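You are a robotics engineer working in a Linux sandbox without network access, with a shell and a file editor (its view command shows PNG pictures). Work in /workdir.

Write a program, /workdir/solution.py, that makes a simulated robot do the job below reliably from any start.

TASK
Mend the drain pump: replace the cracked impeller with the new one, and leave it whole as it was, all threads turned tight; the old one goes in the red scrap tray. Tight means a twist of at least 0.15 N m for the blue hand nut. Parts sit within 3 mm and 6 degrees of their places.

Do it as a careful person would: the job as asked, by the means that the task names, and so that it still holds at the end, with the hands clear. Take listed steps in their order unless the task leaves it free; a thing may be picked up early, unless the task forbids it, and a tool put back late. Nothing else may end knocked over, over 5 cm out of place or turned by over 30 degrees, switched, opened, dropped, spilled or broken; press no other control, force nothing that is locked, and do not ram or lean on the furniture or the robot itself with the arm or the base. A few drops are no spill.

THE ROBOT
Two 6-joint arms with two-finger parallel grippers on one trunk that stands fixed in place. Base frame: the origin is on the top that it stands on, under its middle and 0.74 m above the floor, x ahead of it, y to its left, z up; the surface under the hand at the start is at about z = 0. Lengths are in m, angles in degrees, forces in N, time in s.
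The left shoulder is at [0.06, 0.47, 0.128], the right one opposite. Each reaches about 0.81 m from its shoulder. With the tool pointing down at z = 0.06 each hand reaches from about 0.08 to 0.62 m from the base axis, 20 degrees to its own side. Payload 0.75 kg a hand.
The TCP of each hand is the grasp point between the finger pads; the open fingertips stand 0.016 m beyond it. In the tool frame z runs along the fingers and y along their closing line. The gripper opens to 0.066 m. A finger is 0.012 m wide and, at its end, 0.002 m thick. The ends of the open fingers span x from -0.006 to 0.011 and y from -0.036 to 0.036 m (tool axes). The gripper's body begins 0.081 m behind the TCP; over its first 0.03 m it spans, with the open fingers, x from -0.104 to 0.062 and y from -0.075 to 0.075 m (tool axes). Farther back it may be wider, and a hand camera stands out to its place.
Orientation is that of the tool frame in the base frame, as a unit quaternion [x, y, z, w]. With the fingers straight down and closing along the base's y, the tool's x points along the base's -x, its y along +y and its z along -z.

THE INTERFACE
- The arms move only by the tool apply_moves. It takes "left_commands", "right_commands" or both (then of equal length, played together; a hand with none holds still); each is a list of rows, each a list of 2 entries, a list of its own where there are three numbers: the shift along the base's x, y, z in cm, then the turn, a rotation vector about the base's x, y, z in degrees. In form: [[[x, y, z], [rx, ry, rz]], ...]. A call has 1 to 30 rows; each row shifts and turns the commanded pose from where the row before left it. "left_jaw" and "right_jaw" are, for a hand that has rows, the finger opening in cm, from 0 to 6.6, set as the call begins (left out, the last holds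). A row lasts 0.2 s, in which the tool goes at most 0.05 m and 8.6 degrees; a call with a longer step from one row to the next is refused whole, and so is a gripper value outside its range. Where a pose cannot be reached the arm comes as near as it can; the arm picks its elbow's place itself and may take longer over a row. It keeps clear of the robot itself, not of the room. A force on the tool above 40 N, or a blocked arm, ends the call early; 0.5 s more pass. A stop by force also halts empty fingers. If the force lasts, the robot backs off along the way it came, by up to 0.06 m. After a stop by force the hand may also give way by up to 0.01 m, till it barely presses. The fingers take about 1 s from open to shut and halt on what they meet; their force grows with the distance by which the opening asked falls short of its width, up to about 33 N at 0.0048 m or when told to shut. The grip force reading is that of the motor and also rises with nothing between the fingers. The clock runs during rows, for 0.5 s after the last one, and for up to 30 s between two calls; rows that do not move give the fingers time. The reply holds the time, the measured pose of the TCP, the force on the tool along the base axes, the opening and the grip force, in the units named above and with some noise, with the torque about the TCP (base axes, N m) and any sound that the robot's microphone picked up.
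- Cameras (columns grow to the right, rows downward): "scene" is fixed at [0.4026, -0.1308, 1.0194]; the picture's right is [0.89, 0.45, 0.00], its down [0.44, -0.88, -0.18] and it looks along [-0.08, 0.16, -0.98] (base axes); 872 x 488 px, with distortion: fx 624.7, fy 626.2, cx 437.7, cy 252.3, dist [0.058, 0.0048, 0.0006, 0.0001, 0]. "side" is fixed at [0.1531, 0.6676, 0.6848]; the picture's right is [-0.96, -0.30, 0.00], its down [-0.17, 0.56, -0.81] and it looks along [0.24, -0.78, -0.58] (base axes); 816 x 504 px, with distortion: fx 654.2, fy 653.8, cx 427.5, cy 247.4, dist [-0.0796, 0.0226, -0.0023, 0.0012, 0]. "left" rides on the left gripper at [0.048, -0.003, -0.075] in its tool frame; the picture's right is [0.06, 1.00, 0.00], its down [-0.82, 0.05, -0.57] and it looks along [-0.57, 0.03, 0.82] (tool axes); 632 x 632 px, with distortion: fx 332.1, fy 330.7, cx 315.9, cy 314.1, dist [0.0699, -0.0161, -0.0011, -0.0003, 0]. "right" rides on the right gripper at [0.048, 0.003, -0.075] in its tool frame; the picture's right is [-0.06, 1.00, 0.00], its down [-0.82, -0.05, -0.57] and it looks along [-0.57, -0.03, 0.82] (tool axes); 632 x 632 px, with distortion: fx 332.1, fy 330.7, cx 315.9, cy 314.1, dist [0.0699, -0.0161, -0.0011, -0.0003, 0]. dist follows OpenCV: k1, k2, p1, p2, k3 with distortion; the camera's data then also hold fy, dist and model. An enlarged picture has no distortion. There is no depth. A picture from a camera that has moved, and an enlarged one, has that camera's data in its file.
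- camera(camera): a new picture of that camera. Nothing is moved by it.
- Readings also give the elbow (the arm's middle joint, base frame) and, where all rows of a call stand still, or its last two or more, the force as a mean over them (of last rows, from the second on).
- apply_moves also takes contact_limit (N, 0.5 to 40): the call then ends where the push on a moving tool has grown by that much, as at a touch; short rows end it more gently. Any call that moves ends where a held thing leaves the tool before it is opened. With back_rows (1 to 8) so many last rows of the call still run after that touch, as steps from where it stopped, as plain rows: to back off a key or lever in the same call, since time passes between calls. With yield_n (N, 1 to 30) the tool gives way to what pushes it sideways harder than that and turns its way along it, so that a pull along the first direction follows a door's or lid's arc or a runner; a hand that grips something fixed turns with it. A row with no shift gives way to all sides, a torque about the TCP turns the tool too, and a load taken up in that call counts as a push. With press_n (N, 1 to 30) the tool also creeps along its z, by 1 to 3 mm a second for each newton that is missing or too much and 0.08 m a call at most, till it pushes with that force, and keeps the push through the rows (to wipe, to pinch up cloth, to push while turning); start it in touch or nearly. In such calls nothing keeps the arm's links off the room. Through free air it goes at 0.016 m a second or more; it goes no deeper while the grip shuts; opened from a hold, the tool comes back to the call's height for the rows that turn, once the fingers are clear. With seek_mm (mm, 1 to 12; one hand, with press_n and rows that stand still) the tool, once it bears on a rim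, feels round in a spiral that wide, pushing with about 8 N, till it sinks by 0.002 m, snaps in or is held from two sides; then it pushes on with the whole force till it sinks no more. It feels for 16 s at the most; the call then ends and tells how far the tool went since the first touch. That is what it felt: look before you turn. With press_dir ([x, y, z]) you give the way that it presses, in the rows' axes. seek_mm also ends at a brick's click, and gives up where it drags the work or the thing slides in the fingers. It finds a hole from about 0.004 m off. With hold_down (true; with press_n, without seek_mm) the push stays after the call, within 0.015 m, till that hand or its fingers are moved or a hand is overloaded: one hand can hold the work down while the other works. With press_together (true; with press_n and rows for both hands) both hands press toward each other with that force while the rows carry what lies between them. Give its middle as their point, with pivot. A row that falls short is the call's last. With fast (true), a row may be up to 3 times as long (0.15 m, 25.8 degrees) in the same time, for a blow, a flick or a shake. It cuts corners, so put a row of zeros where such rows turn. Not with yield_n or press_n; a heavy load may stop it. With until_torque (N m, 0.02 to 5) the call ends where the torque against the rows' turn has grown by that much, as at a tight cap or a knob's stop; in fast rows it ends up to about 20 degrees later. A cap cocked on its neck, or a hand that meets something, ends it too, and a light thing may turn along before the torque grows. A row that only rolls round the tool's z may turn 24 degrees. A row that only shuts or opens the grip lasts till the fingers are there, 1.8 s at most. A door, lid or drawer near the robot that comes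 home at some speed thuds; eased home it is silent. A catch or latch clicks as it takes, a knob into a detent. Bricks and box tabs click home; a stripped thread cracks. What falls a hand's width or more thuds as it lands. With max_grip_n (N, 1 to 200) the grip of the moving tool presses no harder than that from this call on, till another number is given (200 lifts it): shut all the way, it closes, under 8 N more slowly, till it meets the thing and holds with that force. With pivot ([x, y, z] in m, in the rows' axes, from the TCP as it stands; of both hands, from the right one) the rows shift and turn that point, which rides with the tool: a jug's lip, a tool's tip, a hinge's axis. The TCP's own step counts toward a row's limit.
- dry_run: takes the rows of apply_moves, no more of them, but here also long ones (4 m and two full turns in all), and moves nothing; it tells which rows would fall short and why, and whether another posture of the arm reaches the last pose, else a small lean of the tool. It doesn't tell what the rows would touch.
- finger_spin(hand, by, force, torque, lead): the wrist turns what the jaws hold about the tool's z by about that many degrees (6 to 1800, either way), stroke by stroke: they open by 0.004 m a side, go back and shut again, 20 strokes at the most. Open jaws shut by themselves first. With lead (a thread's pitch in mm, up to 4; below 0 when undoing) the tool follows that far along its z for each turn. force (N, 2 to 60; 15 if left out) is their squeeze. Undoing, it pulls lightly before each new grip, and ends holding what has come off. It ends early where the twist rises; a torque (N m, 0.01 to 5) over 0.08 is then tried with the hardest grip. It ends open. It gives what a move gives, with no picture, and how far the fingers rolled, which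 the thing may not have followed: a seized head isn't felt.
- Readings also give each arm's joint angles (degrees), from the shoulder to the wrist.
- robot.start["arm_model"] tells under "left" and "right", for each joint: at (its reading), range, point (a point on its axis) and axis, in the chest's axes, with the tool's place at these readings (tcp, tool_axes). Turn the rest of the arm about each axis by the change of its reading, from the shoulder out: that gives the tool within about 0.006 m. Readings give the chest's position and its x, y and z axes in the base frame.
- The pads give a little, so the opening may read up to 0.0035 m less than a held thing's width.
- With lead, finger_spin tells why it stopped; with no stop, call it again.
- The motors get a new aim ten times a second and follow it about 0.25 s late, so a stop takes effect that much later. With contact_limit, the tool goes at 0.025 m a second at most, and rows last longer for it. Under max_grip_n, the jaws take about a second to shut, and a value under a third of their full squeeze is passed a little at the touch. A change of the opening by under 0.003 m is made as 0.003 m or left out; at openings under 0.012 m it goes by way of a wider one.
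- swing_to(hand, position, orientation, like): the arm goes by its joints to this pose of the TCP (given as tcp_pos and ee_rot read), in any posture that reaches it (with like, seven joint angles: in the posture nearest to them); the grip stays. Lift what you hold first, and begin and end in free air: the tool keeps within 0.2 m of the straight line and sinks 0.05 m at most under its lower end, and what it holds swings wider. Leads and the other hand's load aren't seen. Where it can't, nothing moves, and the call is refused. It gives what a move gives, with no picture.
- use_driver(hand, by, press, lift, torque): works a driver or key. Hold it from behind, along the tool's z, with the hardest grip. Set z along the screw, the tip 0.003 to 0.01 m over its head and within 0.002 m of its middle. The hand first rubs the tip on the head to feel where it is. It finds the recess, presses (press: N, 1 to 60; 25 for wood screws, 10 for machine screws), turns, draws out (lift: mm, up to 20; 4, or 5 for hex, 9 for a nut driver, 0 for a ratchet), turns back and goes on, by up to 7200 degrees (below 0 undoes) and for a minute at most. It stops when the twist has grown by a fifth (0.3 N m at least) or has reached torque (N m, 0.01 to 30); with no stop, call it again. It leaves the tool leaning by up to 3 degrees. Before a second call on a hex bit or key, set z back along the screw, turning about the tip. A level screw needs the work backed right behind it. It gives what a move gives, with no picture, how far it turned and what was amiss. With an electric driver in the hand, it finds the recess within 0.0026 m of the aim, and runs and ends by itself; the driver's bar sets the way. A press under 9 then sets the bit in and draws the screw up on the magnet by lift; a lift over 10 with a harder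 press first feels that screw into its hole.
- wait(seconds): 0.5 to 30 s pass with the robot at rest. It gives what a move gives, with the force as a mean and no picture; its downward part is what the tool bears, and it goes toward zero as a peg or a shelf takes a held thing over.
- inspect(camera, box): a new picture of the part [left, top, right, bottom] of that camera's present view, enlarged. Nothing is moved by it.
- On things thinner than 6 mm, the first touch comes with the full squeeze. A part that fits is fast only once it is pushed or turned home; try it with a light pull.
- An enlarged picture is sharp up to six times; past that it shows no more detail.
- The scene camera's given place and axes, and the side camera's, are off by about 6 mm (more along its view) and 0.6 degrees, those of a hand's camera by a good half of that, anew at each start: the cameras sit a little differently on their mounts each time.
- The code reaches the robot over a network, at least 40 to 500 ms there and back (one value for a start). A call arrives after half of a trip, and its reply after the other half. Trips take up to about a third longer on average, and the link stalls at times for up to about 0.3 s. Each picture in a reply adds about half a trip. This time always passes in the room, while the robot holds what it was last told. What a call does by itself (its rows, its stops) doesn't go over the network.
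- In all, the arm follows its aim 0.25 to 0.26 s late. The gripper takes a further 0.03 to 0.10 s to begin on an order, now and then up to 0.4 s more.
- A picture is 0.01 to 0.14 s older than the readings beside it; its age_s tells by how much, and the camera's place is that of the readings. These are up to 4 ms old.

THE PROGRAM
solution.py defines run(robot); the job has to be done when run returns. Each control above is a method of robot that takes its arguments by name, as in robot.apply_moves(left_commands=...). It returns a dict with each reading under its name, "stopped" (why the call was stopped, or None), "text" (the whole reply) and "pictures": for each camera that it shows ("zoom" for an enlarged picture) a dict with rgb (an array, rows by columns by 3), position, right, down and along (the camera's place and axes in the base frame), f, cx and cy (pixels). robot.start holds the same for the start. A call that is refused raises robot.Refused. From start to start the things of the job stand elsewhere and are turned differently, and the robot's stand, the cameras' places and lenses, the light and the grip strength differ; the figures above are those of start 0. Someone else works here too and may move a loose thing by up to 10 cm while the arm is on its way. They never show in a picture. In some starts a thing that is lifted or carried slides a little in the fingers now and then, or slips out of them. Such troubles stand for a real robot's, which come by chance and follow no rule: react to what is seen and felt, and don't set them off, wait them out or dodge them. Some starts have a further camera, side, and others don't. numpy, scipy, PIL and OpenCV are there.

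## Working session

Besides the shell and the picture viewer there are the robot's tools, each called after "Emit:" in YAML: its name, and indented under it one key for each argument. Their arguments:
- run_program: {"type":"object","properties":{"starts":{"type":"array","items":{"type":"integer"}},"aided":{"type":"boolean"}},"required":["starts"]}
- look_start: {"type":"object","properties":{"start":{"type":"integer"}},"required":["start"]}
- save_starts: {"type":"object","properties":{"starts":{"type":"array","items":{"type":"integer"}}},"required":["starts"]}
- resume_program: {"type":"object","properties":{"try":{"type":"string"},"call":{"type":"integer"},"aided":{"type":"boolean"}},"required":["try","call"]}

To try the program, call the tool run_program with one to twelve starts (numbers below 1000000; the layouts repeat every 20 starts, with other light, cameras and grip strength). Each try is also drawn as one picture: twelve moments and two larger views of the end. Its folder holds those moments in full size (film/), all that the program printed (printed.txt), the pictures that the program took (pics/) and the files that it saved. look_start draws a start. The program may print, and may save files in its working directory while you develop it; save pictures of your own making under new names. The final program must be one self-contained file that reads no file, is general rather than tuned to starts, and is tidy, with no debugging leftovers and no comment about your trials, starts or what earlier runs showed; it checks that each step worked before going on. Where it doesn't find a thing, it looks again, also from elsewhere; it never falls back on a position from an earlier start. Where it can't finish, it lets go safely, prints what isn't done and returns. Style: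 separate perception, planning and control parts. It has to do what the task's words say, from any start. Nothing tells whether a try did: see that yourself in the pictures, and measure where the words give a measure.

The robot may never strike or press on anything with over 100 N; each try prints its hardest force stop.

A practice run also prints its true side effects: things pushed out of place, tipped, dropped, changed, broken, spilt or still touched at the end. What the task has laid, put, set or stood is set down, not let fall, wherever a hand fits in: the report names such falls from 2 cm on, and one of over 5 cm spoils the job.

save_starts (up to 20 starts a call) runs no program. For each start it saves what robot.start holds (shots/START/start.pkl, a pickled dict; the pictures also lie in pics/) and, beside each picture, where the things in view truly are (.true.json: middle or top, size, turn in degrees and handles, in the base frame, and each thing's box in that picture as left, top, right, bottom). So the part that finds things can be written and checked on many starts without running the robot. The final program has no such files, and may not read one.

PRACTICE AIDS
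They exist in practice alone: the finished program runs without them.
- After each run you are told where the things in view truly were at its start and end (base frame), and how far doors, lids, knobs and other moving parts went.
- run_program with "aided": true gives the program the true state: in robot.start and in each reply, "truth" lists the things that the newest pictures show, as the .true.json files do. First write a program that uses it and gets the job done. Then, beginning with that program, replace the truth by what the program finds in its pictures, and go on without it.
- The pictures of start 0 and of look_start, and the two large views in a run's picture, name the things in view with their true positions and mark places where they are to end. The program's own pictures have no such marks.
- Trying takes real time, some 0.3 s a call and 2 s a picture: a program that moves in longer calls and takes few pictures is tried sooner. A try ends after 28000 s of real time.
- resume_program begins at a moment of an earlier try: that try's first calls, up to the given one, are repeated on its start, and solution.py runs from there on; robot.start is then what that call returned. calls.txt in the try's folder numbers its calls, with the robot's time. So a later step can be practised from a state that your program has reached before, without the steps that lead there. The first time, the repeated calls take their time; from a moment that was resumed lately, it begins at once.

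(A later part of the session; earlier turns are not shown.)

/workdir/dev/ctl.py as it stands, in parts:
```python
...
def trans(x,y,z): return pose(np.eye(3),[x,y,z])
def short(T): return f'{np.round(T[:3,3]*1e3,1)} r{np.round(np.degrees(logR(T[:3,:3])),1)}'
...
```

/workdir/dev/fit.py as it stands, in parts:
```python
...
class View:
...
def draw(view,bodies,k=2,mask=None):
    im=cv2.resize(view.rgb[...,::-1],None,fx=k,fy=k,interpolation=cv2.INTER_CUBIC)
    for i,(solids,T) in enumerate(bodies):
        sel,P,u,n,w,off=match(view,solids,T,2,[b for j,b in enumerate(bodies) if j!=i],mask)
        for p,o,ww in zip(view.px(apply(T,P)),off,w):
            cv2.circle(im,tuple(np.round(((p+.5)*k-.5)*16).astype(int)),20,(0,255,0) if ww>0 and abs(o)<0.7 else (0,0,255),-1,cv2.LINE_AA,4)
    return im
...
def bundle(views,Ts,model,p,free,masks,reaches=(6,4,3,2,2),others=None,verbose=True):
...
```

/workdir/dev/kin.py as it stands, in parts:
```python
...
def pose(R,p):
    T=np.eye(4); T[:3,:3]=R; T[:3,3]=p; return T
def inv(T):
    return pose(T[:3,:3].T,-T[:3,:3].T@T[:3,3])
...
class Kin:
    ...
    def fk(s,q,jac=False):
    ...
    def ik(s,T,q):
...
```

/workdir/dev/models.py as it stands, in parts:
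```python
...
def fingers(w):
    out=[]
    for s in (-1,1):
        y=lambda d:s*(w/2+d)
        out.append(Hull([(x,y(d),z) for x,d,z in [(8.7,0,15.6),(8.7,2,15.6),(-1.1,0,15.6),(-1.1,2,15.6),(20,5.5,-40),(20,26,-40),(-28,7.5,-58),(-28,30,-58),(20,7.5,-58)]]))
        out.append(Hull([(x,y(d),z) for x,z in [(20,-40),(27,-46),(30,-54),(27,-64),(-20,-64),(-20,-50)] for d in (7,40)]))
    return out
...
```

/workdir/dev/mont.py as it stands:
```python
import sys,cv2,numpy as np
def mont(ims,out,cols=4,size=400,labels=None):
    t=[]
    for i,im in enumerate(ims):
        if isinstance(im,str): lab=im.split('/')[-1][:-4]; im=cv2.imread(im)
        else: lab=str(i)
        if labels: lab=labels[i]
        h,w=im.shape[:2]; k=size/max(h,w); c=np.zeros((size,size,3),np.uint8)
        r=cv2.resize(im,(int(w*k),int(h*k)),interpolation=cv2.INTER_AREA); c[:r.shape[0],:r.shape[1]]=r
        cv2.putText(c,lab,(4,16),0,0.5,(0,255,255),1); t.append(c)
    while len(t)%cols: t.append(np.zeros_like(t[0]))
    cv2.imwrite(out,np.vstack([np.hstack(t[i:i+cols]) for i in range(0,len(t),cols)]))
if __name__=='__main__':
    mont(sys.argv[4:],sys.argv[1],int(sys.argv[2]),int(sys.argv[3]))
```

Emit:
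resume_program:
  try: "011_start5"
  call: 226
  aided: true

```text
start 5: the program ran to its end; ended at 471 s after 103 calls; force stops 0; side effects: none; picture: runs/012_start5/film.png
truly, at the start (base frame, m): new impeller middle [0.169, -0.043, 0.014], turned -121.0 degrees; fluff sieve middle [0.28, 0.1, 0.103], turned -90.0 degrees; pump cover middle [0.28, 0.1, 0.121], turned -90.0 degrees; blue hand nut middle [0.28, 0.166, 0.113], turned -90.0 degrees; blue hand nut middle [0.28, 0.034, 0.113], turned -90.0 degrees; red scrap tray top [0.28, -0.24, 0.003], turned -90.0 degrees; red scrap tray middle [0.28, -0.24, 0.018], turned -90.0 degrees; leaflet middle [0.571, 0.014, 0.133], turned -95.0 degrees
truly, at the end (base frame, m): new impeller middle [0.169, -0.043, 0.014], turned -121.0 degrees; fluff sieve middle [0.274, 0.339, 0.015], turned -90.0 degrees; pump cover middle [0.404, 0.313, 0.027], turned -90.0 degrees; blue hand nut middle [0.198, 0.253, 0.013], turned -106.0 degrees; blue hand nut middle [0.277, 0.261, 0.013], turned -73.0 degrees; cracked impeller middle [0.166, 0.144, 0.014], turned -97.0 degrees; red scrap tray top [0.28, -0.24, 0.003], turned -90.0 degrees; red scrap tray middle [0.28, -0.24, 0.018], turned -90.0 degrees; leaflet middle [0.571, 0.014, 0.133], turned -95.0 degrees
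 0.16 [ 0.19 -0.17  0.22  0.1  -0.17  0.19] [ 1.11 -1.84  2.51  0.11 -2.1   1.24]
   settle 4 [-1.52 -0.99  0.31] 0.2 [ 0.22 -0.02 -0.04  0.04  0.03  0.01] [ 1.27 -1.85  2.49  0.11 -2.08  1.25]
   settle 5 [-1.42 -1.09  0.41] 0.2 [ 0.22  0.   -0.08  0.04  0.06  0.01] [ 1.43 -1.85  2.49  0.11 -2.08  1.25]
   settle 6 [-1.42 -1.09  0.41] 0.12 [ 0.24  0.06 -0.18 -0.02  0.2   0.17] [ 1.6  -1.85  2.49  0.08 -2.08  1.33]
   settle 7 [ 1.08 -0.09 -0.59] 0.3 [-0.16  0.07  0.01  0.1  -0.2   0.07] [ 1.51 -1.85  2.5   0.08 -2.2   1.38]
(0.0149, 33.0)
  up [281.4 100.7 106.8] lean[0. 0.] yaw-0 [-0.8, -1.2, -3.6] [ 0.03 -1.38 -0.54 -0.08 -0.01  0.14]
  up [281.2 100.6 108.6] lean[0. 0.] yaw-0 [0.8, -3.1, -4.7] [ 0.   -1.24 -0.8  -0.08  0.66  0.06]
  up [281.1 100.6 109.4] lean[0. 0.] yaw-0 [1.6, -2.2, -4.8] [-0.01 -1.27 -0.92 -0.08  0.82  0.05]
  up [281.1 100.6 110.5] lean[0.  0.1] yaw-0 [1.3, -3.5, -4.6] [-0.04 -1.33 -0.78 -0.02  0.64  0.11]
    T cracked impeller [0.278, 0.1, 0.134] -97.0 1
[168.9 139.   35.1] lean[ 0.1 -0.1] yaw-0 [-1.7, 4.3, 0.0]
  down [168.3 140.5  32.4] lean[ 0.1 -0.2] yaw-0 [0.2, -1.8, 2.8] [-0.09  1.44  0.13  0.04 -0.09  0.06]
  down [167.5 142.8  29.2] lean[ 0.  -0.1] yaw-0 [0.9, -1.5, 1.9] [-0.04  1.38  0.09 -0.06 -0.24  0.16]
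  down [167.2 144.9  26.5] lean[ 0.  -0.1] yaw-0 [-0.6, -0.9, 13.3] [ 0.02  1.45  0.11 -0.07 -0.19  0.16]
  down [167.2 145.   26.5] lean[ 0.1 -0.7] yaw-0 [-0.5, -3.0, 18.8] [ 0.05  1.8   0.26 -0.15 -0.1   0.17]
  down [167.2 145.   26.4] lean[ 0.2 -0.9] yaw-0 [0.2, -3.8, 16.7] [ 0.02  1.59  0.55 -0.02 -0.52  0.02]
  down [167.2 145.1  26.4] lean[ 0.3 -1.2] yaw-0 [0.6, -1.6, 17.7] [ 0.02  1.68  0.44  0.   -0.39 -0.11]
  down [167.2 145.2  26.4] lean[ 0.4 -1.5] yaw-0 [0.6, -5.3, 16.3] [-0.01  1.63  0.53  0.07 -0.54 -0.16]
open [167.8 145.5  26.7] lean[ 0.7 -1.5] yaw-0
up [168.8 139.1  97.1] lean[ 0.  -0.4] yaw-0
    T cracked impeller [0.166, 0.144, 0.014] -97.0 0
locate empty q=0.72 n=504 dp [1.56 1.81 2.18] dR [ 0.53 -0.18 -3.54] at [269.6  95.1 176.8] lean[ 0.  -0.1] yaw0
locate empty q=0.72 n=480 dp [0.68 1.42 2.99] dR [ 0.17 -0.26 -3.36] at [237.8 101.3 138.8] lean[ 0.1 -0.1] yaw0
locate empty q=0.74 n=317 dp [0.76 0.72 3.31] dR [ 0.72  0.16 -3.4 ] at [279.9  97.9 141.2] lean[-0.2  0.5] yaw60
locate empty q=0.74 n=431 dp [1.42 1.22 2.17] dR [ 0.62 -0.11 -3.57] at [281.6 101.6 128.5] lean[0.1 0.3] yaw-0
locate empty q=0.75 n=383 dp [1.21 1.65 1.74] dR [ 0.31 -0.14 -3.09] at [280.3 140.9 136.2] lean[ 0.  -0.6] yaw0
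```

```bash
cd /workdir; head -42 runs/012_start5/printed.txt | cut -c1-220; ls runs/012_start5/pics/*.png | wc -l;  python3 dev/mont.py v/m.png 4 420 $(ls runs/012_start5/pics/*.png | sed -n '2,3p;4p;7,13p;15,16p;18p;20,22p')
```

```text
sync [279.8  96.6 166.2] lean[-0.2 -0.5] yaw4 -> [279.1  96.4 166.3] lean[-0.2 -0.5] yaw4 351.8
   settle 0 [ -0.62   2.25 -33.21] 0.15 [-0.09  0.61  5.56  0.02 -6.32 -0.16] [ 0.  -0.4  0.1  0.  -0.7  0. ]
   settle 1 [-0.62  0.15  8.39] 0.53 [ 0.03 -0.8  -0.47  0.08  0.76 -0.12] [ 0.01 -0.88 -0.18  0.   -0.24 -0.1 ]
   settle 2 [-0.72 -0.55  5.19] 0.43 [ 0.11 -0.48 -0.31  0.02  0.39 -0.02] [ 0.01 -1.17 -0.36  0.   -0.01 -0.14]
   settle 3 [0.18 0.35 1.19] 0.17 [-0.1  -0.15 -0.01  0.11  0.07 -0.02] [-0.05 -1.26 -0.36  0.    0.02 -0.14]
   settle 0 [-0.62 -2.35 -1.31] 0.22 [ 0.25  0.35 -0.26 -0.05 -0.14  0.48] [ 0.1  -1.05 -0.52 -0.03 -0.06  0.06]
   settle 1 [-0.12  0.15  0.19] 0.24 [ 0.05 -0.01 -0.02 -0.11  0.08  0.3 ] [ 0.14 -1.05 -0.53 -0.03 -0.01  0.24]
(0.0333, 16.2)
[280.4  98.6 159.7] lean[ 0.  -0.1] yaw0 [-0.3, 0.5, -4.2]
    T fluff sieve [0.28, 0.1, 0.191] -89.0 0
[271.3 351.3  35.7] lean[-0.2  0.3] yaw0 [0.8, 0.2, 3.2]
  down [271.4 350.3  31.7] lean[-0.2  0.3] yaw-0 [1.3, 0.4, 3.2] [-0.11  0.84  0.57  0.07 -0.04  0.13]
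  down [271.7 350.1  28.4] lean[-0.2  0.3] yaw-0 [0.7, 0.4, 2.7] [-0.09  0.98  0.6   0.06 -0.21  0.11]
  down [272.7 348.8  26.9] lean[0.1 0.1] yaw-0 [-1.7, 2.5, 13.7] [-0.24  1.24  0.79  0.08 -0.4  -0.07]
  down [273.8 347.1  25.7] lean[0.4 0. ] yaw-0 [-1.0, 3.2, 14.6] [-0.38  1.3   0.8   0.19 -0.38 -0.56]
  down [274.7 345.5  24.2] lean[ 0.7 -0.1] yaw-0 [-0.7, 3.3, 13.7] [-0.39  1.29  0.73  0.2  -0.3  -0.48]
  down [275.1 344.7  22.9] lean[ 0.8 -0.1] yaw-0 [-3.4, 4.8, 15.3] [-0.25  1.31  0.76  0.16 -0.61 -0.31]
  down [275.6 343.2  22. ] lean[ 1.2 -0.1] yaw-0 [-1.7, 3.6, 19.3] [-0.48  1.42  0.74  0.35 -0.5  -0.67]
open [274.8 339.9  22.3] lean[ 1.3 -0.4] yaw-0
up [268.  346.1  96.7] lean[ 0.7 -0.6] yaw-0
    T fluff sieve [0.274, 0.339, 0.015] -90.0 0
locate old q=0.75 n=524 dp [1.85 2.52 2.32] dR [ 0.28 -0.11 -3.43] at [269.1  99.5 199. ] lean[-0.6  0.4] yaw0
locate old q=0.79 n=458 dp [1.95 1.48 2.75] dR [ 0.07  0.29 -3.39] at [246.8 102.2 133. ] lean[-0.6  0.6] yaw0
locate old q=0.79 n=324 dp [1.35 1.93 2.74] dR [ 0.36  0.29 -3.39] at [277.7  98.5 143.8] lean[-0.1 -0. ] yaw60
locate old q=0.76 n=452 dp [1.62 1.29 2.19] dR [ 0.61 -0.14 -3.59] at [279.8  99.7 129.7] lean[0.3 0.2] yaw0
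[{'name': 'new impeller', 'centre': [0.169, -0.043, 0.014], 'size': [0.054, 0.051, 0.027], 'yaw': -121.0, 'tilt': 0, 'foot_top_z': [0.0, 0.027]}, {'name': 'cracked impeller', 'centre': [0.28, 0.1, 0.092], 'size': [0.054,
   settle 0 [ 1.08 -0.29 -0.49] 0.22 [-0.08  0.13 -0.09 -0.06 -0.11 -0.25] [ 1.12 -1.68  2.14  0.09 -2.    1.01]
   settle 1 [ 0.88 -0.59  0.21] 0.29 [ 0.01  0.08 -0.16 -0.17 -0.05 -0.13] [ 1.11 -1.43  2.14  0.09 -2.07  0.94]
   settle 2 [-0.72  0.61  0.11] 0.27 [ 0.02 -0.18  0.25  0.04 -0.09  0.27] [ 1.11 -1.54  2.29  0.11 -2.07  1.1 ]
   settle 3 [-1.72 -0.49  0.21] 0.16 [ 0.19 -0.17  0.22  0.1  -0.17  0.19] [ 1.11 -1.84  2.51  0.11 -2.1   1.24]
   settle 4 [-1.52 -0.99  0.31] 0.2 [ 0.22 -0.02 -0.04  0.04  0.03  0.01] [ 1.27 -1.85  2.49  0.11 -2.08  1.25]
   settle 5 [-1.42 -1.09  0.41] 0.2 [ 0.22  0.   -0.08  0.04  0.06  0.01] [ 1.43 -1.85  2.49  0.11 -2.08  1.25]
   settle 6 [-1.42 -1.09  0.41] 0.12 [ 0.24  0.06 -0.18 -0.02  0.2   0.17] [ 1.6  -1.85  2.49  0.08 -2.08  1.33]
   settle 7 [ 1.08 -0.09 -0.59] 0.3 [-0.16  0.07  0.01  0.1  -0.2   0.07] [ 1.51 -1.85  2.5   0.08 -2.2   1.38]
(0.0149, 33.0)
  up [281.4 100.7 106.8] lean[0. 0.] yaw-0 [-0.8, -1.2, -3.6] [ 0.03 -1.38 -0.54 -0.08 -0.01  0.14]
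  up [281.2 100.6 108.6] lean[0. 0.] yaw-0 [0.8, -3.1, -4.7] [ 0.   -1.24 -0.8  -0.08  0.66  0.06]
  up [281.1 100.6 109.4] lean[0. 0.] yaw-0 [1.6, -2.2, -4.8] [-0.01 -1.27 -0.92 -0.08  0.82  0.05]
  up [281.1 100.6 110.5] lean[0.  0.1] yaw-0 [1.3, -3.5, -4.6] [-0.04 -1.33 -0.78 -0.02  0.64  0.11]
    T cracked impeller [0.278, 0.1, 0.134] -97.0 1
[168.9 139.   35.1] lean[ 0.1 -0.1] yaw-0 [-1.7, 4.3, 0.0]
  down [168.3 140.5  32.4] lean[ 0.1 -0.2] yaw-0 [0.2, -1.8, 2.8] [-0.09  1.44  0.13  0.04 -0.09  0.06]
23
```

View /workdir/v/m.png

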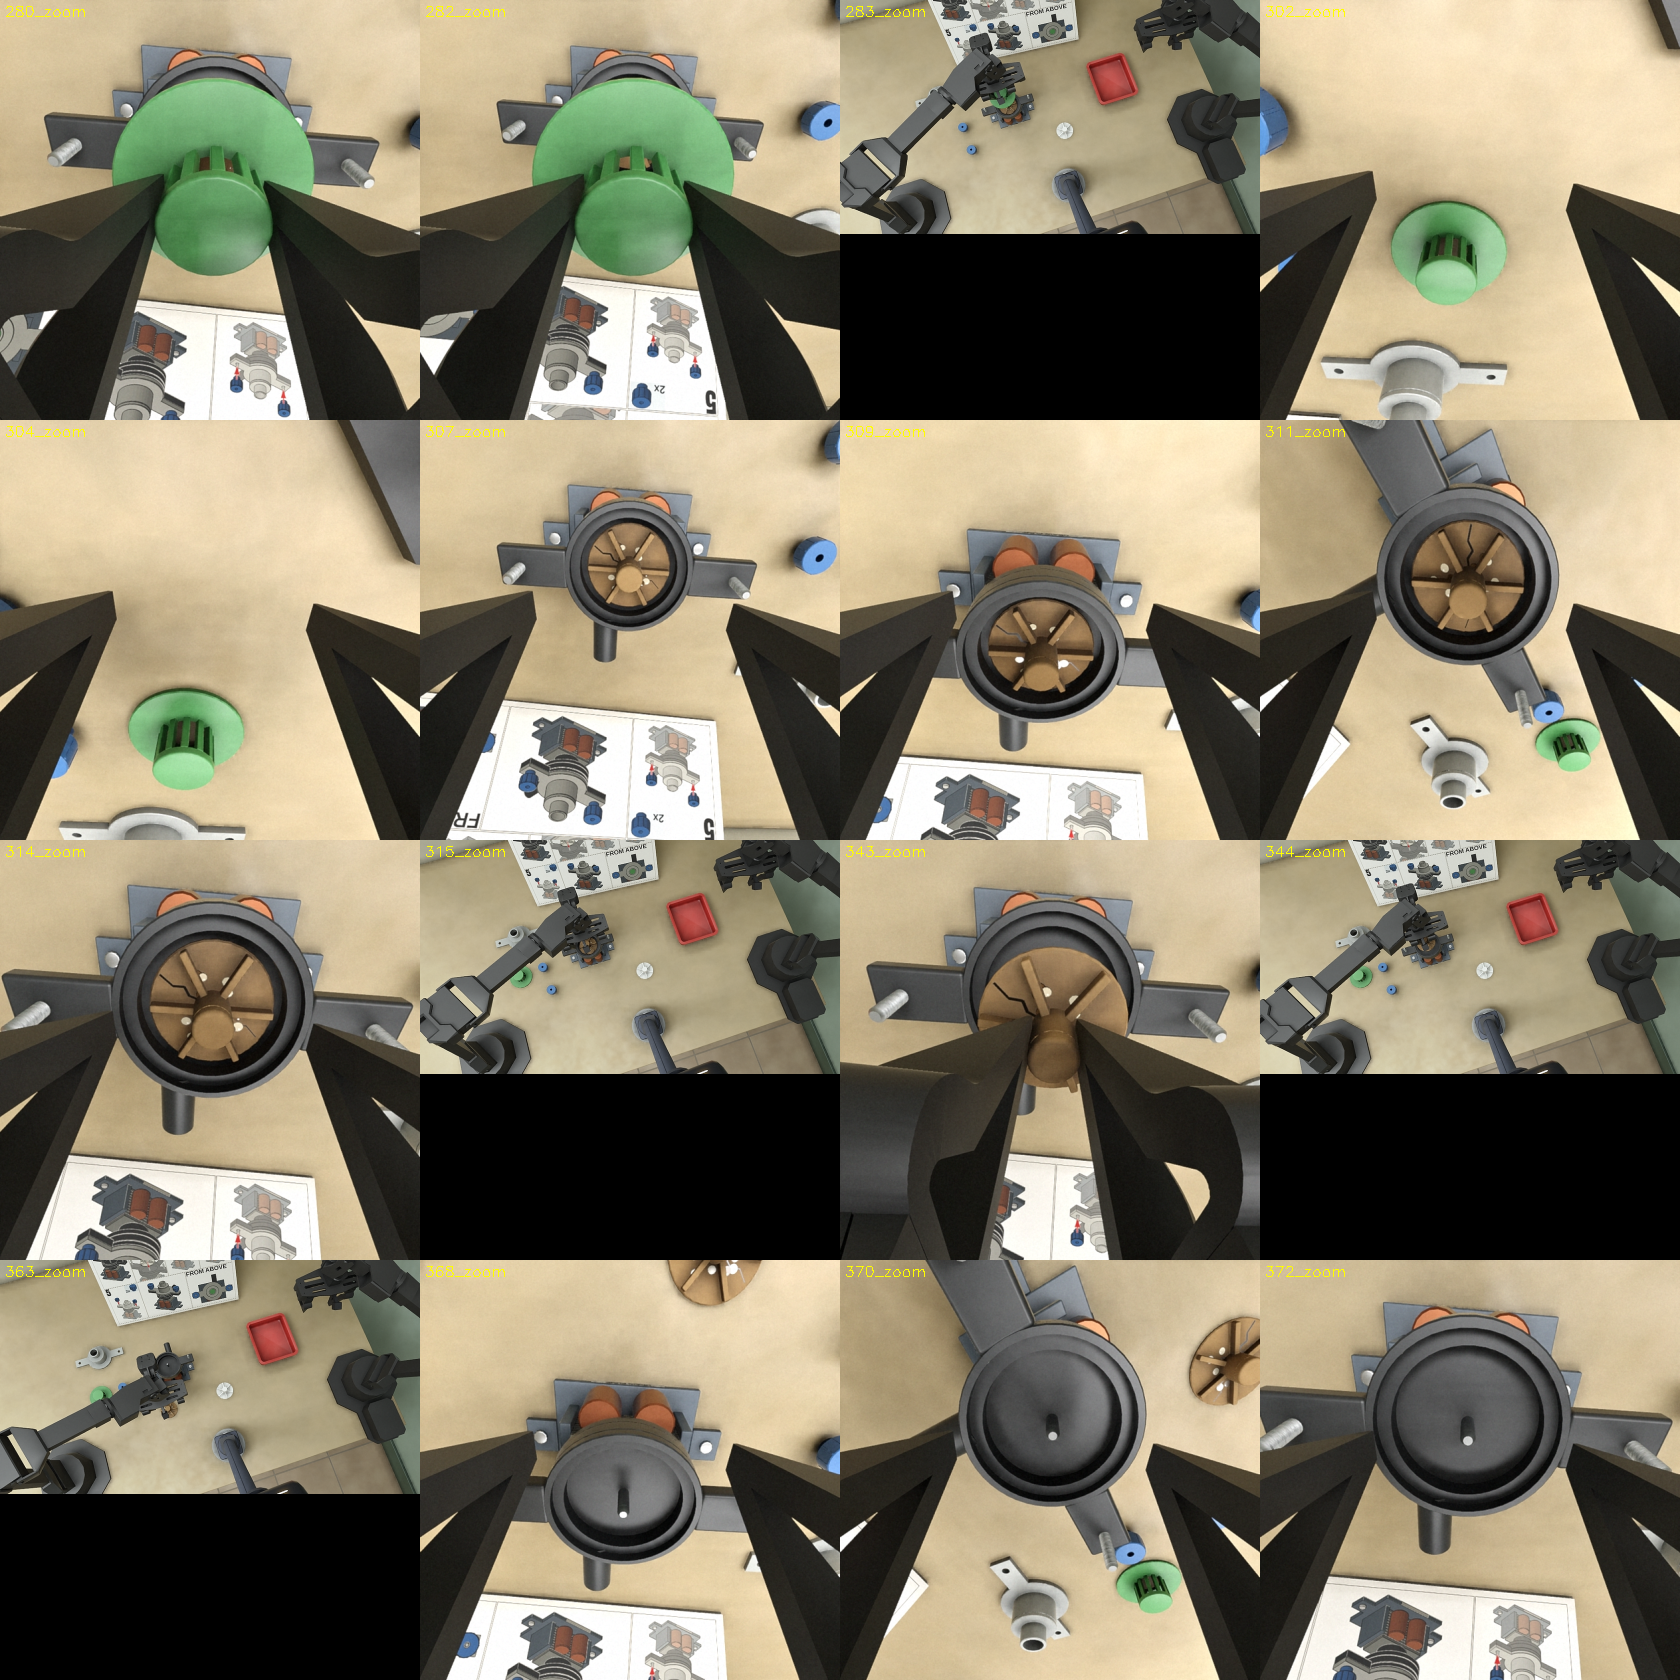

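```bash
cd /workdir; python3 - <<'E'
import sys; sys.path.insert(0,'dev')
from ctl import *
D=pickle.load(open('runs/012_start5/log.pkl','rb')); kin=D['hands'][0]['kin']
for i,c in enumerate(D['calls']):
    r=c['r']; T=pose(Rot.from_quat(r['left_ee_rot']).as_matrix(),r['left_tcp_pos']); q=kin.ik(T,np.radians(np.array(r['left_joint angles'])[J]))
    lag=kin.ik(c['ends'][-1],q)-q; _,Jm=kin.fk(q,True); tau=Jm.T@np.r_[r['left_contact_force'],r['left_wrist_torque']]
    extra=[l for l in r['text'].split('\n') if not l.startswith(('left_','right_','time','chest','left joints'))]
    if i<60: print(i,len(c['ends']),np.round(T[:3,3]*1e3),np.degrees(lag),'tau',-tau,extra if extra else '')
E
```

```text
0 2 [280.  97. 166.] [ 0.22 -2.85  0.79 -0.19 -1.18  0.39] tau [-0.21 -1.26 -0.68 -0.03  0.25  0.02] 
1 2 [279.  98. 125.] [-0.13 -0.1   0.19  0.05 -0.22 -0.27] tau [-0.37  0.8   1.   -0.21  0.22 -0.02] 
2 1 [279.  99. 128.] [ 0.01 -2.46 -1.04 -0.01  0.42 -0.27] tau [ 0.14 -1.52 -0.83  0.02  0.27 -0.02] 
3 1 [278.  98. 132.] [ 0.06 -2.42 -0.91  0.09  0.33 -0.24] tau [ 0.11 -1.71 -1.45 -0.03 -0.08 -0.03] 
4 2 [279. 101. 113.] [ 0.06  0.2  -0.07  0.08 -0.4   0.3 ] tau [-0.37  0.8   0.9  -0.08  0.13  0.03] 
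5 1 [279.  98. 112.] [ 0.31  0.05 -1.09 -0.01 -0.26  0.51] tau [ 0.38 -0.36 -2.31  0.21 -1.62  0.03] 
6 8 [279.  98. 112.] [ 0.29 -0.03 -0.98  0.04 -0.14  0.48] tau [ 0.39  1.76 -0.49  0.12 -1.26  0.02] 
7 1 [279.  98. 112.] [ 0.13 -1.05 -0.52 -0.03 -0.02  0.24] tau [ 0.16 -0.44 -0.26  0.1   0.12  0.  ] 
8 10 [279.  97. 158.] [ 0.06 -2.36 -0.83  0.05  0.33  0.15] tau [-0.   -1.62 -1.22 -0.06  0.05  0.  ] 
9 2 [278.  98. 198.] [-0.11 -2.45 -0.66  0.01  0.16 -0.17] tau [-0.27 -1.21 -0.72 -0.1   0.21 -0.01] 
10 9 [267. 351. 200.] [ 0.3  -1.32 -0.17 -0.05  0.47  0.36] tau [-0.16  0.2   1.63 -0.2   1.09 -0.02] 
11 4 [269. 351.  84.] [ 1.    0.44 -0.02  0.04 -0.36  0.63] tau [-0.    0.6   0.74  0.07 -0.11  0.04] 
12 2 [270. 350.  34.] [ 1.09  0.14  0.26  0.22 -0.52  0.72] tau [ 0.12  0.67  0.79  0.11 -0.04  0.02] 
13 1 [270. 349.  30.] [ 0.7   0.    0.18  0.11 -0.19  0.68] tau [0.2  0.7  0.91 0.19 0.02 0.04] 
14 1 [270. 349.  26.] [ 0.72  0.14  0.21  0.1  -0.36  0.65] tau [ 0.11  0.53  0.58  0.21 -0.09  0.06] 
15 1 [271. 347.  25.] [ 0.57  0.41  0.39  0.12 -0.54  0.47] tau [ 0.28  2.82  1.62  0.27 -0.78  0.04] 
16 1 [272. 346.  24.] [ 0.43  0.47  0.41  0.23 -0.52 -0.01] tau [ 0.57  3.07  1.9   0.29 -0.73 -0.01] 
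17 1 [273. 344.  22.] [ 0.42  0.46  0.33  0.25 -0.44  0.07] tau [ 0.63  2.89  1.77  0.31 -0.68 -0.01] 
18 1 [274. 343.  21.] [ 0.56  0.48  0.37  0.2  -0.75  0.23] tau [ 0.61  3.01  0.88  0.36 -1.24 -0.02] 
19 1 [274. 342.  20.] [ 0.33  0.59  0.35  0.39 -0.64 -0.13] tau [ 0.56  4.    2.35  0.32 -1.04 -0.01] 
20 1 [274. 340.  20.] [ 0.46 -0.88 -0.31 -0.09 -0.13  0.52] tau [ 0.35 -0.   -0.45  0.3  -0.32  0.03] 
21 1 [273. 338.  20.] [ 0.17 -0.84 -0.32 -0.12 -0.01  0.03] tau [-0.22 -0.53 -1.06 -0.07 -0.27  0.01] 
22 3 [266. 345.  95.] [-0.33 -1.3  -1.38  0.09  0.86 -0.34] tau [-0.27 -0.7  -0.9  -0.16  0.05  0.03] 
23 1 [267. 345.  96.] [-0.24 -1.2  -1.17  0.09  0.55 -0.25] tau [-0.   -0.85 -0.66 -0.03  0.3  -0.02] 
24 3 [209. 349.  72.] [ 0.46 -0.73  0.18  0.16 -0.59  0.32] tau [0.17 0.11 1.45 0.15 0.71 0.03] 
25 2 [178. 348.  50.] [ 2.66 -0.18  2.37  0.19 -3.21  2.54] tau [-0.06  0.23  1.96 -0.01  1.06  0.04] ["left hand out of reach, approached as far as the arm can: row 2 (row 2: the arm would meet the robot's body; short by 0.015 m and 0.0 degrees)"]
26 6 [230. 342. 196.] [ 1.83 -1.67  2.31  0.15 -0.92  2.05] tau [-0.26 -0.19 -1.49 -0.31 -0.58 -0.03] 
27 9 [267.  98. 196.] [ 1.74 -0.97  2.09  0.01 -1.99  1.91] tau [ 0.12 -0.53 -2.04  0.08 -1.2   0.04] 
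28 3 [245. 100. 131.] [ 1.56 -0.83  1.87  0.26 -1.74  1.41] tau [-0.05  0.4   1.11 -0.04  0.49  0.05] 
29 10 [276.  97. 141.] [ 1.04 -0.63  1.71  0.05 -1.89  1.54] tau [-0.38 -0.24 -1.94 -0.18 -1.24  0.01] 
30 10 [278.  98. 128.] [ 1.17 -0.64  2.58  0.05 -2.32  0.89] tau [-0.09  0.65  0.17 -0.08 -0.23 -0.02] 
31 1 [280.  99. 126.] [ 1.28 -0.7   2.36  0.25 -1.92  1.41] tau [-0.08  0.3  -0.25 -0.07 -0.3   0.02] 
32 1 [279.  98. 125.] [ 1.16 -1.17  3.07  0.28 -2.69  1.36] tau [-0.3   1.14  1.31 -0.1   0.24  0.04] 
33 1 [278. 100. 121.] [ 1.23 -1.18  2.72  0.24 -2.43  1.33] tau [0.1  0.99 1.29 0.1  0.31 0.02] 
34 1 [278.  98. 122.] [ 1.18 -1.14  1.58  0.17 -2.15  1.29] tau [ 0.27 -0.88 -1.91  0.1  -1.08 -0.  ] 
35 1 [279.  98. 123.] [ 1.19 -1.13  1.66  0.05 -1.59  1.42] tau [-0.09 -0.56 -1.7  -0.05 -0.81 -0.03] 
36 1 [278.  98. 124.] [ 1.21 -1.18  2.03 -0.17 -1.7   1.44] tau [-0.17 -0.47 -1.55 -0.02 -0.75  0.02] 
37 1 [278. 100. 121.] [ 1.2  -1.18  2.48  0.1  -1.81  1.27] tau [0.34 0.77 1.21 0.13 0.39 0.02] 
38 1 [279.  98. 125.] [ 1.24 -1.18  1.87  0.14 -1.87  1.39] tau [ 0.11 -0.97 -2.29  0.08 -1.1  -0.01] 
39 1 [277.  99. 122.] [ 1.28 -1.24  2.71  0.03 -2.19  0.97] tau [ 0.03  0.57  1.02 -0.04  0.36 -0.  ] 
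40 3 [277.  99. 102.] [ 0.97 -0.52  2.65  0.19 -2.32  0.76] tau [-0.44  1.01  0.97 -0.14  0.08  0.02] 
41 1 [278.  99. 102.] [ 0.99 -0.5   2.4   0.06 -2.32  0.74] tau [-0.08  1.8  -0.06 -0.06 -0.87 -0.02] 
42 1 [279.  98. 102.] [ 1.03 -0.51  1.83 -0.   -2.27  1.07] tau [-0.54 -0.65 -2.42 -0.26 -1.46 -0.  ] 
43 1 [280.  99. 102.] [ 1.2  -2.81  3.05  0.09 -2.31  1.44] tau [-0.19  1.08  3.05 -0.1   1.61  0.02] 
44 1 [280. 100. 102.] [ 1.48 -2.96  3.03  0.04 -2.35  1.4 ] tau [0.15 0.09 2.04 0.11 1.41 0.03] 
45 1 [280. 100. 101.] [ 1.64 -2.49  2.78  0.04 -2.22  1.34] tau [0.29 1.57 2.94 0.19 1.21 0.01] 
46 1 [280. 100. 101.] [ 1.82 -2.42  2.67 -0.02 -2.09  1.49] tau [ 0.05  1.38  2.98  0.03  1.3  -0.02] 
47 1 [277.  99. 102.] [ 1.59 -2.42  1.95  0.13 -2.    1.55] tau [ 0.21 -1.3  -1.47  0.16 -0.3  -0.01] 
48 1 [278.  97. 103.] [ 1.26 -0.6   2.15  0.18 -2.02  1.34] tau [ 0.13  0.52 -0.38  0.12 -0.64  0.04] 
49 1 [280.  98. 103.] [ 1.52 -0.58  2.06  0.34 -1.99  1.44] tau [ 0.01  1.8  -0.63  0.08 -1.44 -0.05] 
50 1 [280.  98. 103.] [ 1.43 -1.56  2.51  0.06 -1.94  1.5 ] tau [-0.51  2.62  3.57 -0.12  1.05  0.02] 
51 1 [280.  99. 105.] [ 1.45 -2.94  1.96 -0.02 -1.94  1.51] tau [-0.51 -1.39 -0.7  -0.21  0.27 -0.05] 
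52 1 [280.  99. 106.] [ 1.42 -2.8   1.7  -0.02 -1.26  1.44] tau [-0.39 -1.69 -0.19 -0.2   0.87  0.01] 
53 1 [280.  99. 107.] [ 1.41 -2.83  1.58 -0.02 -1.1   1.43] tau [ 0.09 -1.77 -0.35 -0.    0.78  0.02] 
54 1 [280.  99. 108.] [ 1.38 -2.89  1.72  0.04 -1.28  1.49] tau [-0.25 -1.6   0.05 -0.2   1.04 -0.04] 
55 8 [278.  98. 144.] [ 1.47 -3.13  1.92  0.07 -1.52  1.37] tau [ 0.51 -1.99 -1.33  0.22  0.15  0.01] 
56 2 [279.  99. 176.] [ 1.39 -3.24  1.95 -0.12 -1.64  1.41] tau [ 0.24 -1.52 -1.12  0.11  0.02  0.  ] 
57 4 [174. 142. 178.] [ 2.5  -2.72  2.54 -0.07 -1.82  2.22] tau [ 0.11 -0.25  1.58  0.12  1.05  0.03] 
58 4 [167. 144.  85.] [ 2.14  0.24  2.02  0.11 -2.43  1.93] tau [0.06 1.11 1.24 0.07 0.15 0.01] 
59 2 [166. 141.  34.] [ 1.92  0.29  1.99  0.02 -2.62  1.78] tau [0.24 0.68 0.84 0.18 0.13 0.05] 
```

```bash
cd /workdir; ls runs/012_start5/pics/*.png | tr '\n' ' '; python3 dev/mont.py v/m.png 2 760 runs/012_start5/pics/{372,368,343,314}_zoom.png
```

```text
runs/012_start5/pics/278_zoom.png runs/012_start5/pics/280_zoom.png runs/012_start5/pics/282_zoom.png runs/012_start5/pics/283_zoom.png runs/012_start5/pics/298_zoom.png runs/012_start5/pics/300_zoom.png runs/012_start5/pics/302_zoom.png runs/012_start5/pics/304_zoom.png runs/012_start5/pics/307_zoom.png runs/012_start5/pics/309_zoom.png runs/012_start5/pics/311_zoom.png runs/012_start5/pics/314_zoom.png runs/012_start5/pics/315_zoom.png runs/012_start5/pics/337_zoom.png runs/012_start5/pics/343_zoom.png runs/012_start5/pics/344_zoom.png runs/012_start5/pics/362_zoom.png runs/012_start5/pics/363_zoom.png runs/012_start5/pics/366_zoom.png runs/012_start5/pics/368_zoom.png runs/012_start5/pics/370_zoom.png runs/012_start5/pics/372_zoom.png runs/012_start5/pics/374_zoom.png 
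```

View /workdir/v/m.png

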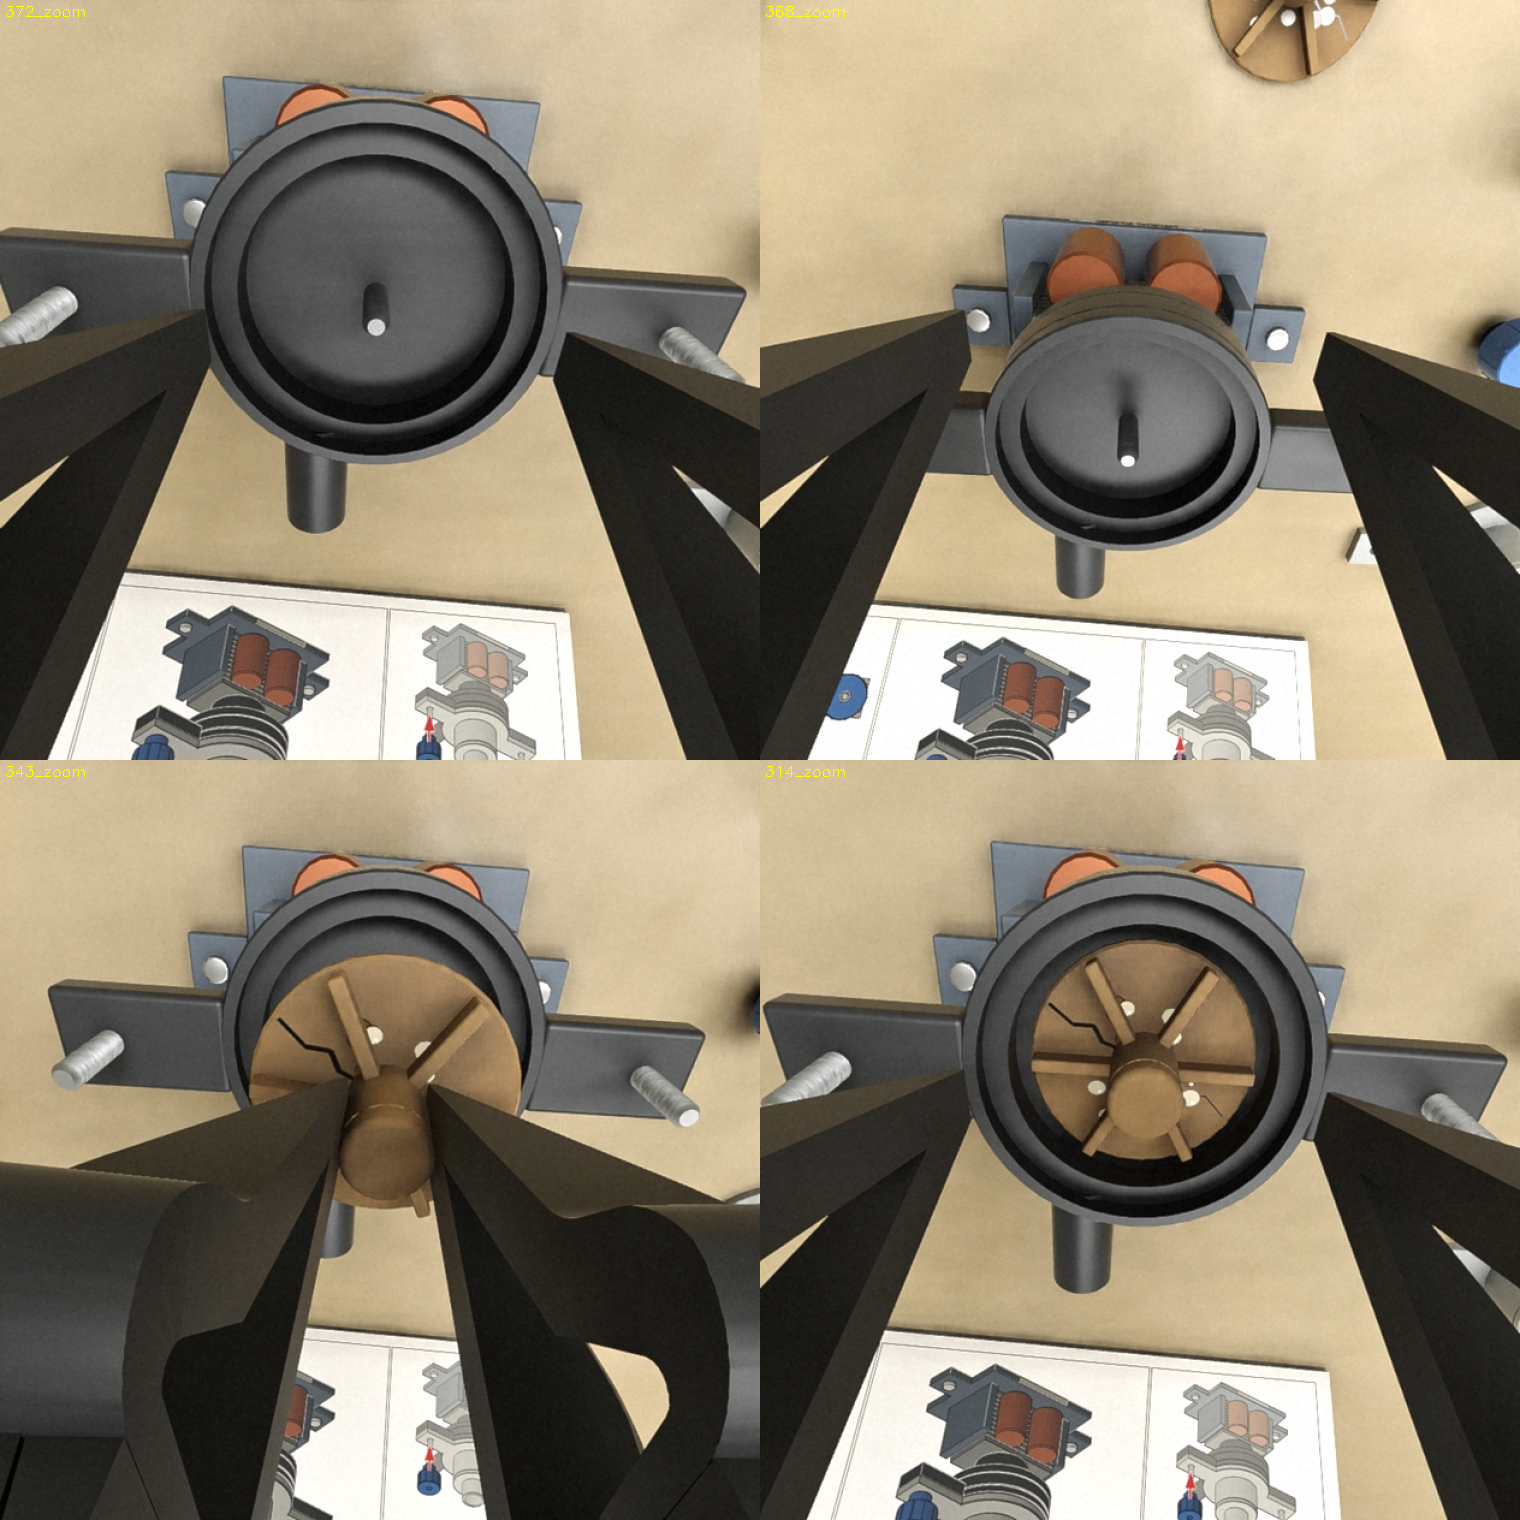

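```bash
cd /workdir; cat > dev/t8.py <<'E'
import sys; sys.path.insert(0,'/workdir/dev')
from ctl import *; from mont import mont
L=[]
for r in ('011_start5','012_start5'): L+=pickle.load(open(f'/workdir/runs/{r}/log.pkl','rb'))['log']
P=trans(.28,.1,0)
def body(p):
    S=[Cyl(p['ro'],p['zl'],p['zt'],hole=p['ri'],edges='ths',n=136),Cyl(p['ro'],p['zb'],p['zl'],hole=p['rl'],edges='hbs',n=120),Cyl(39,72,77,edges='')]
    S+=[Box(-p['bx'],p['bx'],-p['by'],p['by'],0,p['bz']),Box(-p['lx'],p['lx'],-p['ly'],p['ly'],0,5)]
    for s in (-1,1):
        a,b=sorted((s*38.5,s*p['ey'])); S+=[Box(-p['ex'],p['ex'],a,b,p['ez0'],p['ez1'])]
        S+=[Cyl(p['sr'],94,114,y=s*66,edges='s'),Cyl(p['str'],114,p['sz'],y=s*66,edges='t',n=20)]
        S+=[Cyl(p['scr'],5,p['scz'],y=s*p['scy'],edges='t',n=24),Cyl(p['cr'],5,p['cz'],x=p['cx'],y=s*p['cy'],edges='t',n=50)]
        a,b=sorted((s*35,s*41)); S+=[Box(-24,24,a,b,5,50,edges='')]
    S+=[Box(-20,20,-36,36,5,52,edges=''),Box(39,72,-22,-6,70,86,edges='')]
    return S
def empty(p): return body(p)+[Cyl(p['hr'],77,94,edges='s'),Cyl(p['htr'],94,p['hz'],edges='t',n=20)]
p=dict(ro=40,ri=37,zl=88,zt=94,zb=72,rl=31,bx=40,by=50,bz=5.2,lx=12,ly=72,ey=78,ex=12,ez0=85.3,ez1=94,sr=3,str=2,sz=116,scr=4.4,scz=8.2,scy=62,cr=12.5,cz=47,cx=-27,cy=16,hr=2.5,htr=1.6,hz=97)
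if __name__=='__main__':
  E=[l for l in L if l['tag']=='empty']; O=[l for l in L if l['tag'] in('old',)]
  V=[View(l['pic']) for l in E]; Ts=[inv(l['cam'])@P for l in E]; oth=[[(fingers(l['r']['left_gripper_width']*1e3),inv(l['eye']))] for l in E]
  free=[k for k in p if k not in('zt',)]
  p,Ts=bundle(V,Ts,empty,p,free,[None]*len(V),(10,8,6,4,3,2,2),oth)
  mont([draw(v,[(empty(p),T)]+o) for v,T,o in list(zip(V,Ts,oth))[:4]],'/workdir/v/m.png',2,800)
  for T,l in zip(Ts,E): print(short(l['cam']@T))
E
python3 dev/t8.py
```

```text
med|r| 0.148 in 0.95 ro=39.95(0.04) ri=36.54(0.03) zl=88.11(0.06) zb=72.22(0.27) rl=30.91(0.03) bx=40.10(0.11) by=49.59(0.11) bz=7.41(0.40) lx=11.59(0.11) ly=72.26(0.09) ey=79.09(0.11) ex=11.97(0.03) ez0=86.15(0.16) ez1=92.51(0.11) sr=3.04(0.04) str=2.80(0.07) sz=117.29(0.17) scr=4.50(0.06) scz=8.91(0.38) scy=61.97(0.14) cr=11.51(0.10) cz=46.15(0.30) cx=-28.00(0.12) cy=16.03(0.07) hr=2.95(0.05) htr=1.84(0.03) hz=98.28(0.11)Traceback (most recent call last):
  File "/workdir/dev/t8.py", line 23, in <module>
    mont([draw(v,[(empty(p),T)]+o) for v,T,o in list(zip(V,Ts,oth))[:4]],'/workdir/v/m.png',2,800)
          ~~~~^^^^^^^^^^^^^^^^^^^^
  File "/workdir/dev/fit.py", line 137, in draw
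    sel,P,u,n,w,off=match(view,solids,T,2,[b for j,b in enumerate(bodies) if j!=i],mask)
                    ~~~~~^^^^^^^^^^^^^^^^^^^^^^^^^^^^^^^^^^^^^^^^^^^^^^^^^^^^^^^^^^^^^^^
  File "/workdir/dev/fit.py", line 106, in match
    off,w=view.find(u[sel],n,reach)
          ~~~~~~~~~^^^^^^^^^^^^^^^^
  File "/workdir/dev/fit.py", line 89, in find
    prof=prof+cv2.remap(s.img,g[...,0].astype(np.float32),g[...,1].astype(np.float32),cv2.INTER_CUBIC,borderMode=cv2.BORDER_REPLICATE)/3
              ~~~~~~~~~^^^^^^^^^^^^^^^^^^^^^^^^^^^^^^^^^^^^^^^^^^^^^^^^^^^^^^^^^^^^^^^^^^^^^^^^^^^^^^^^^^^^^^^^^^^^^^^^^^^^^^^^^^^^^^^
cv2.error: OpenCV(4.12.0) /io/opencv/modules/imgproc/src/imgwarp.cpp:1703: error: (-215:Assertion failed) !_map1.empty() in function 'remap'
```

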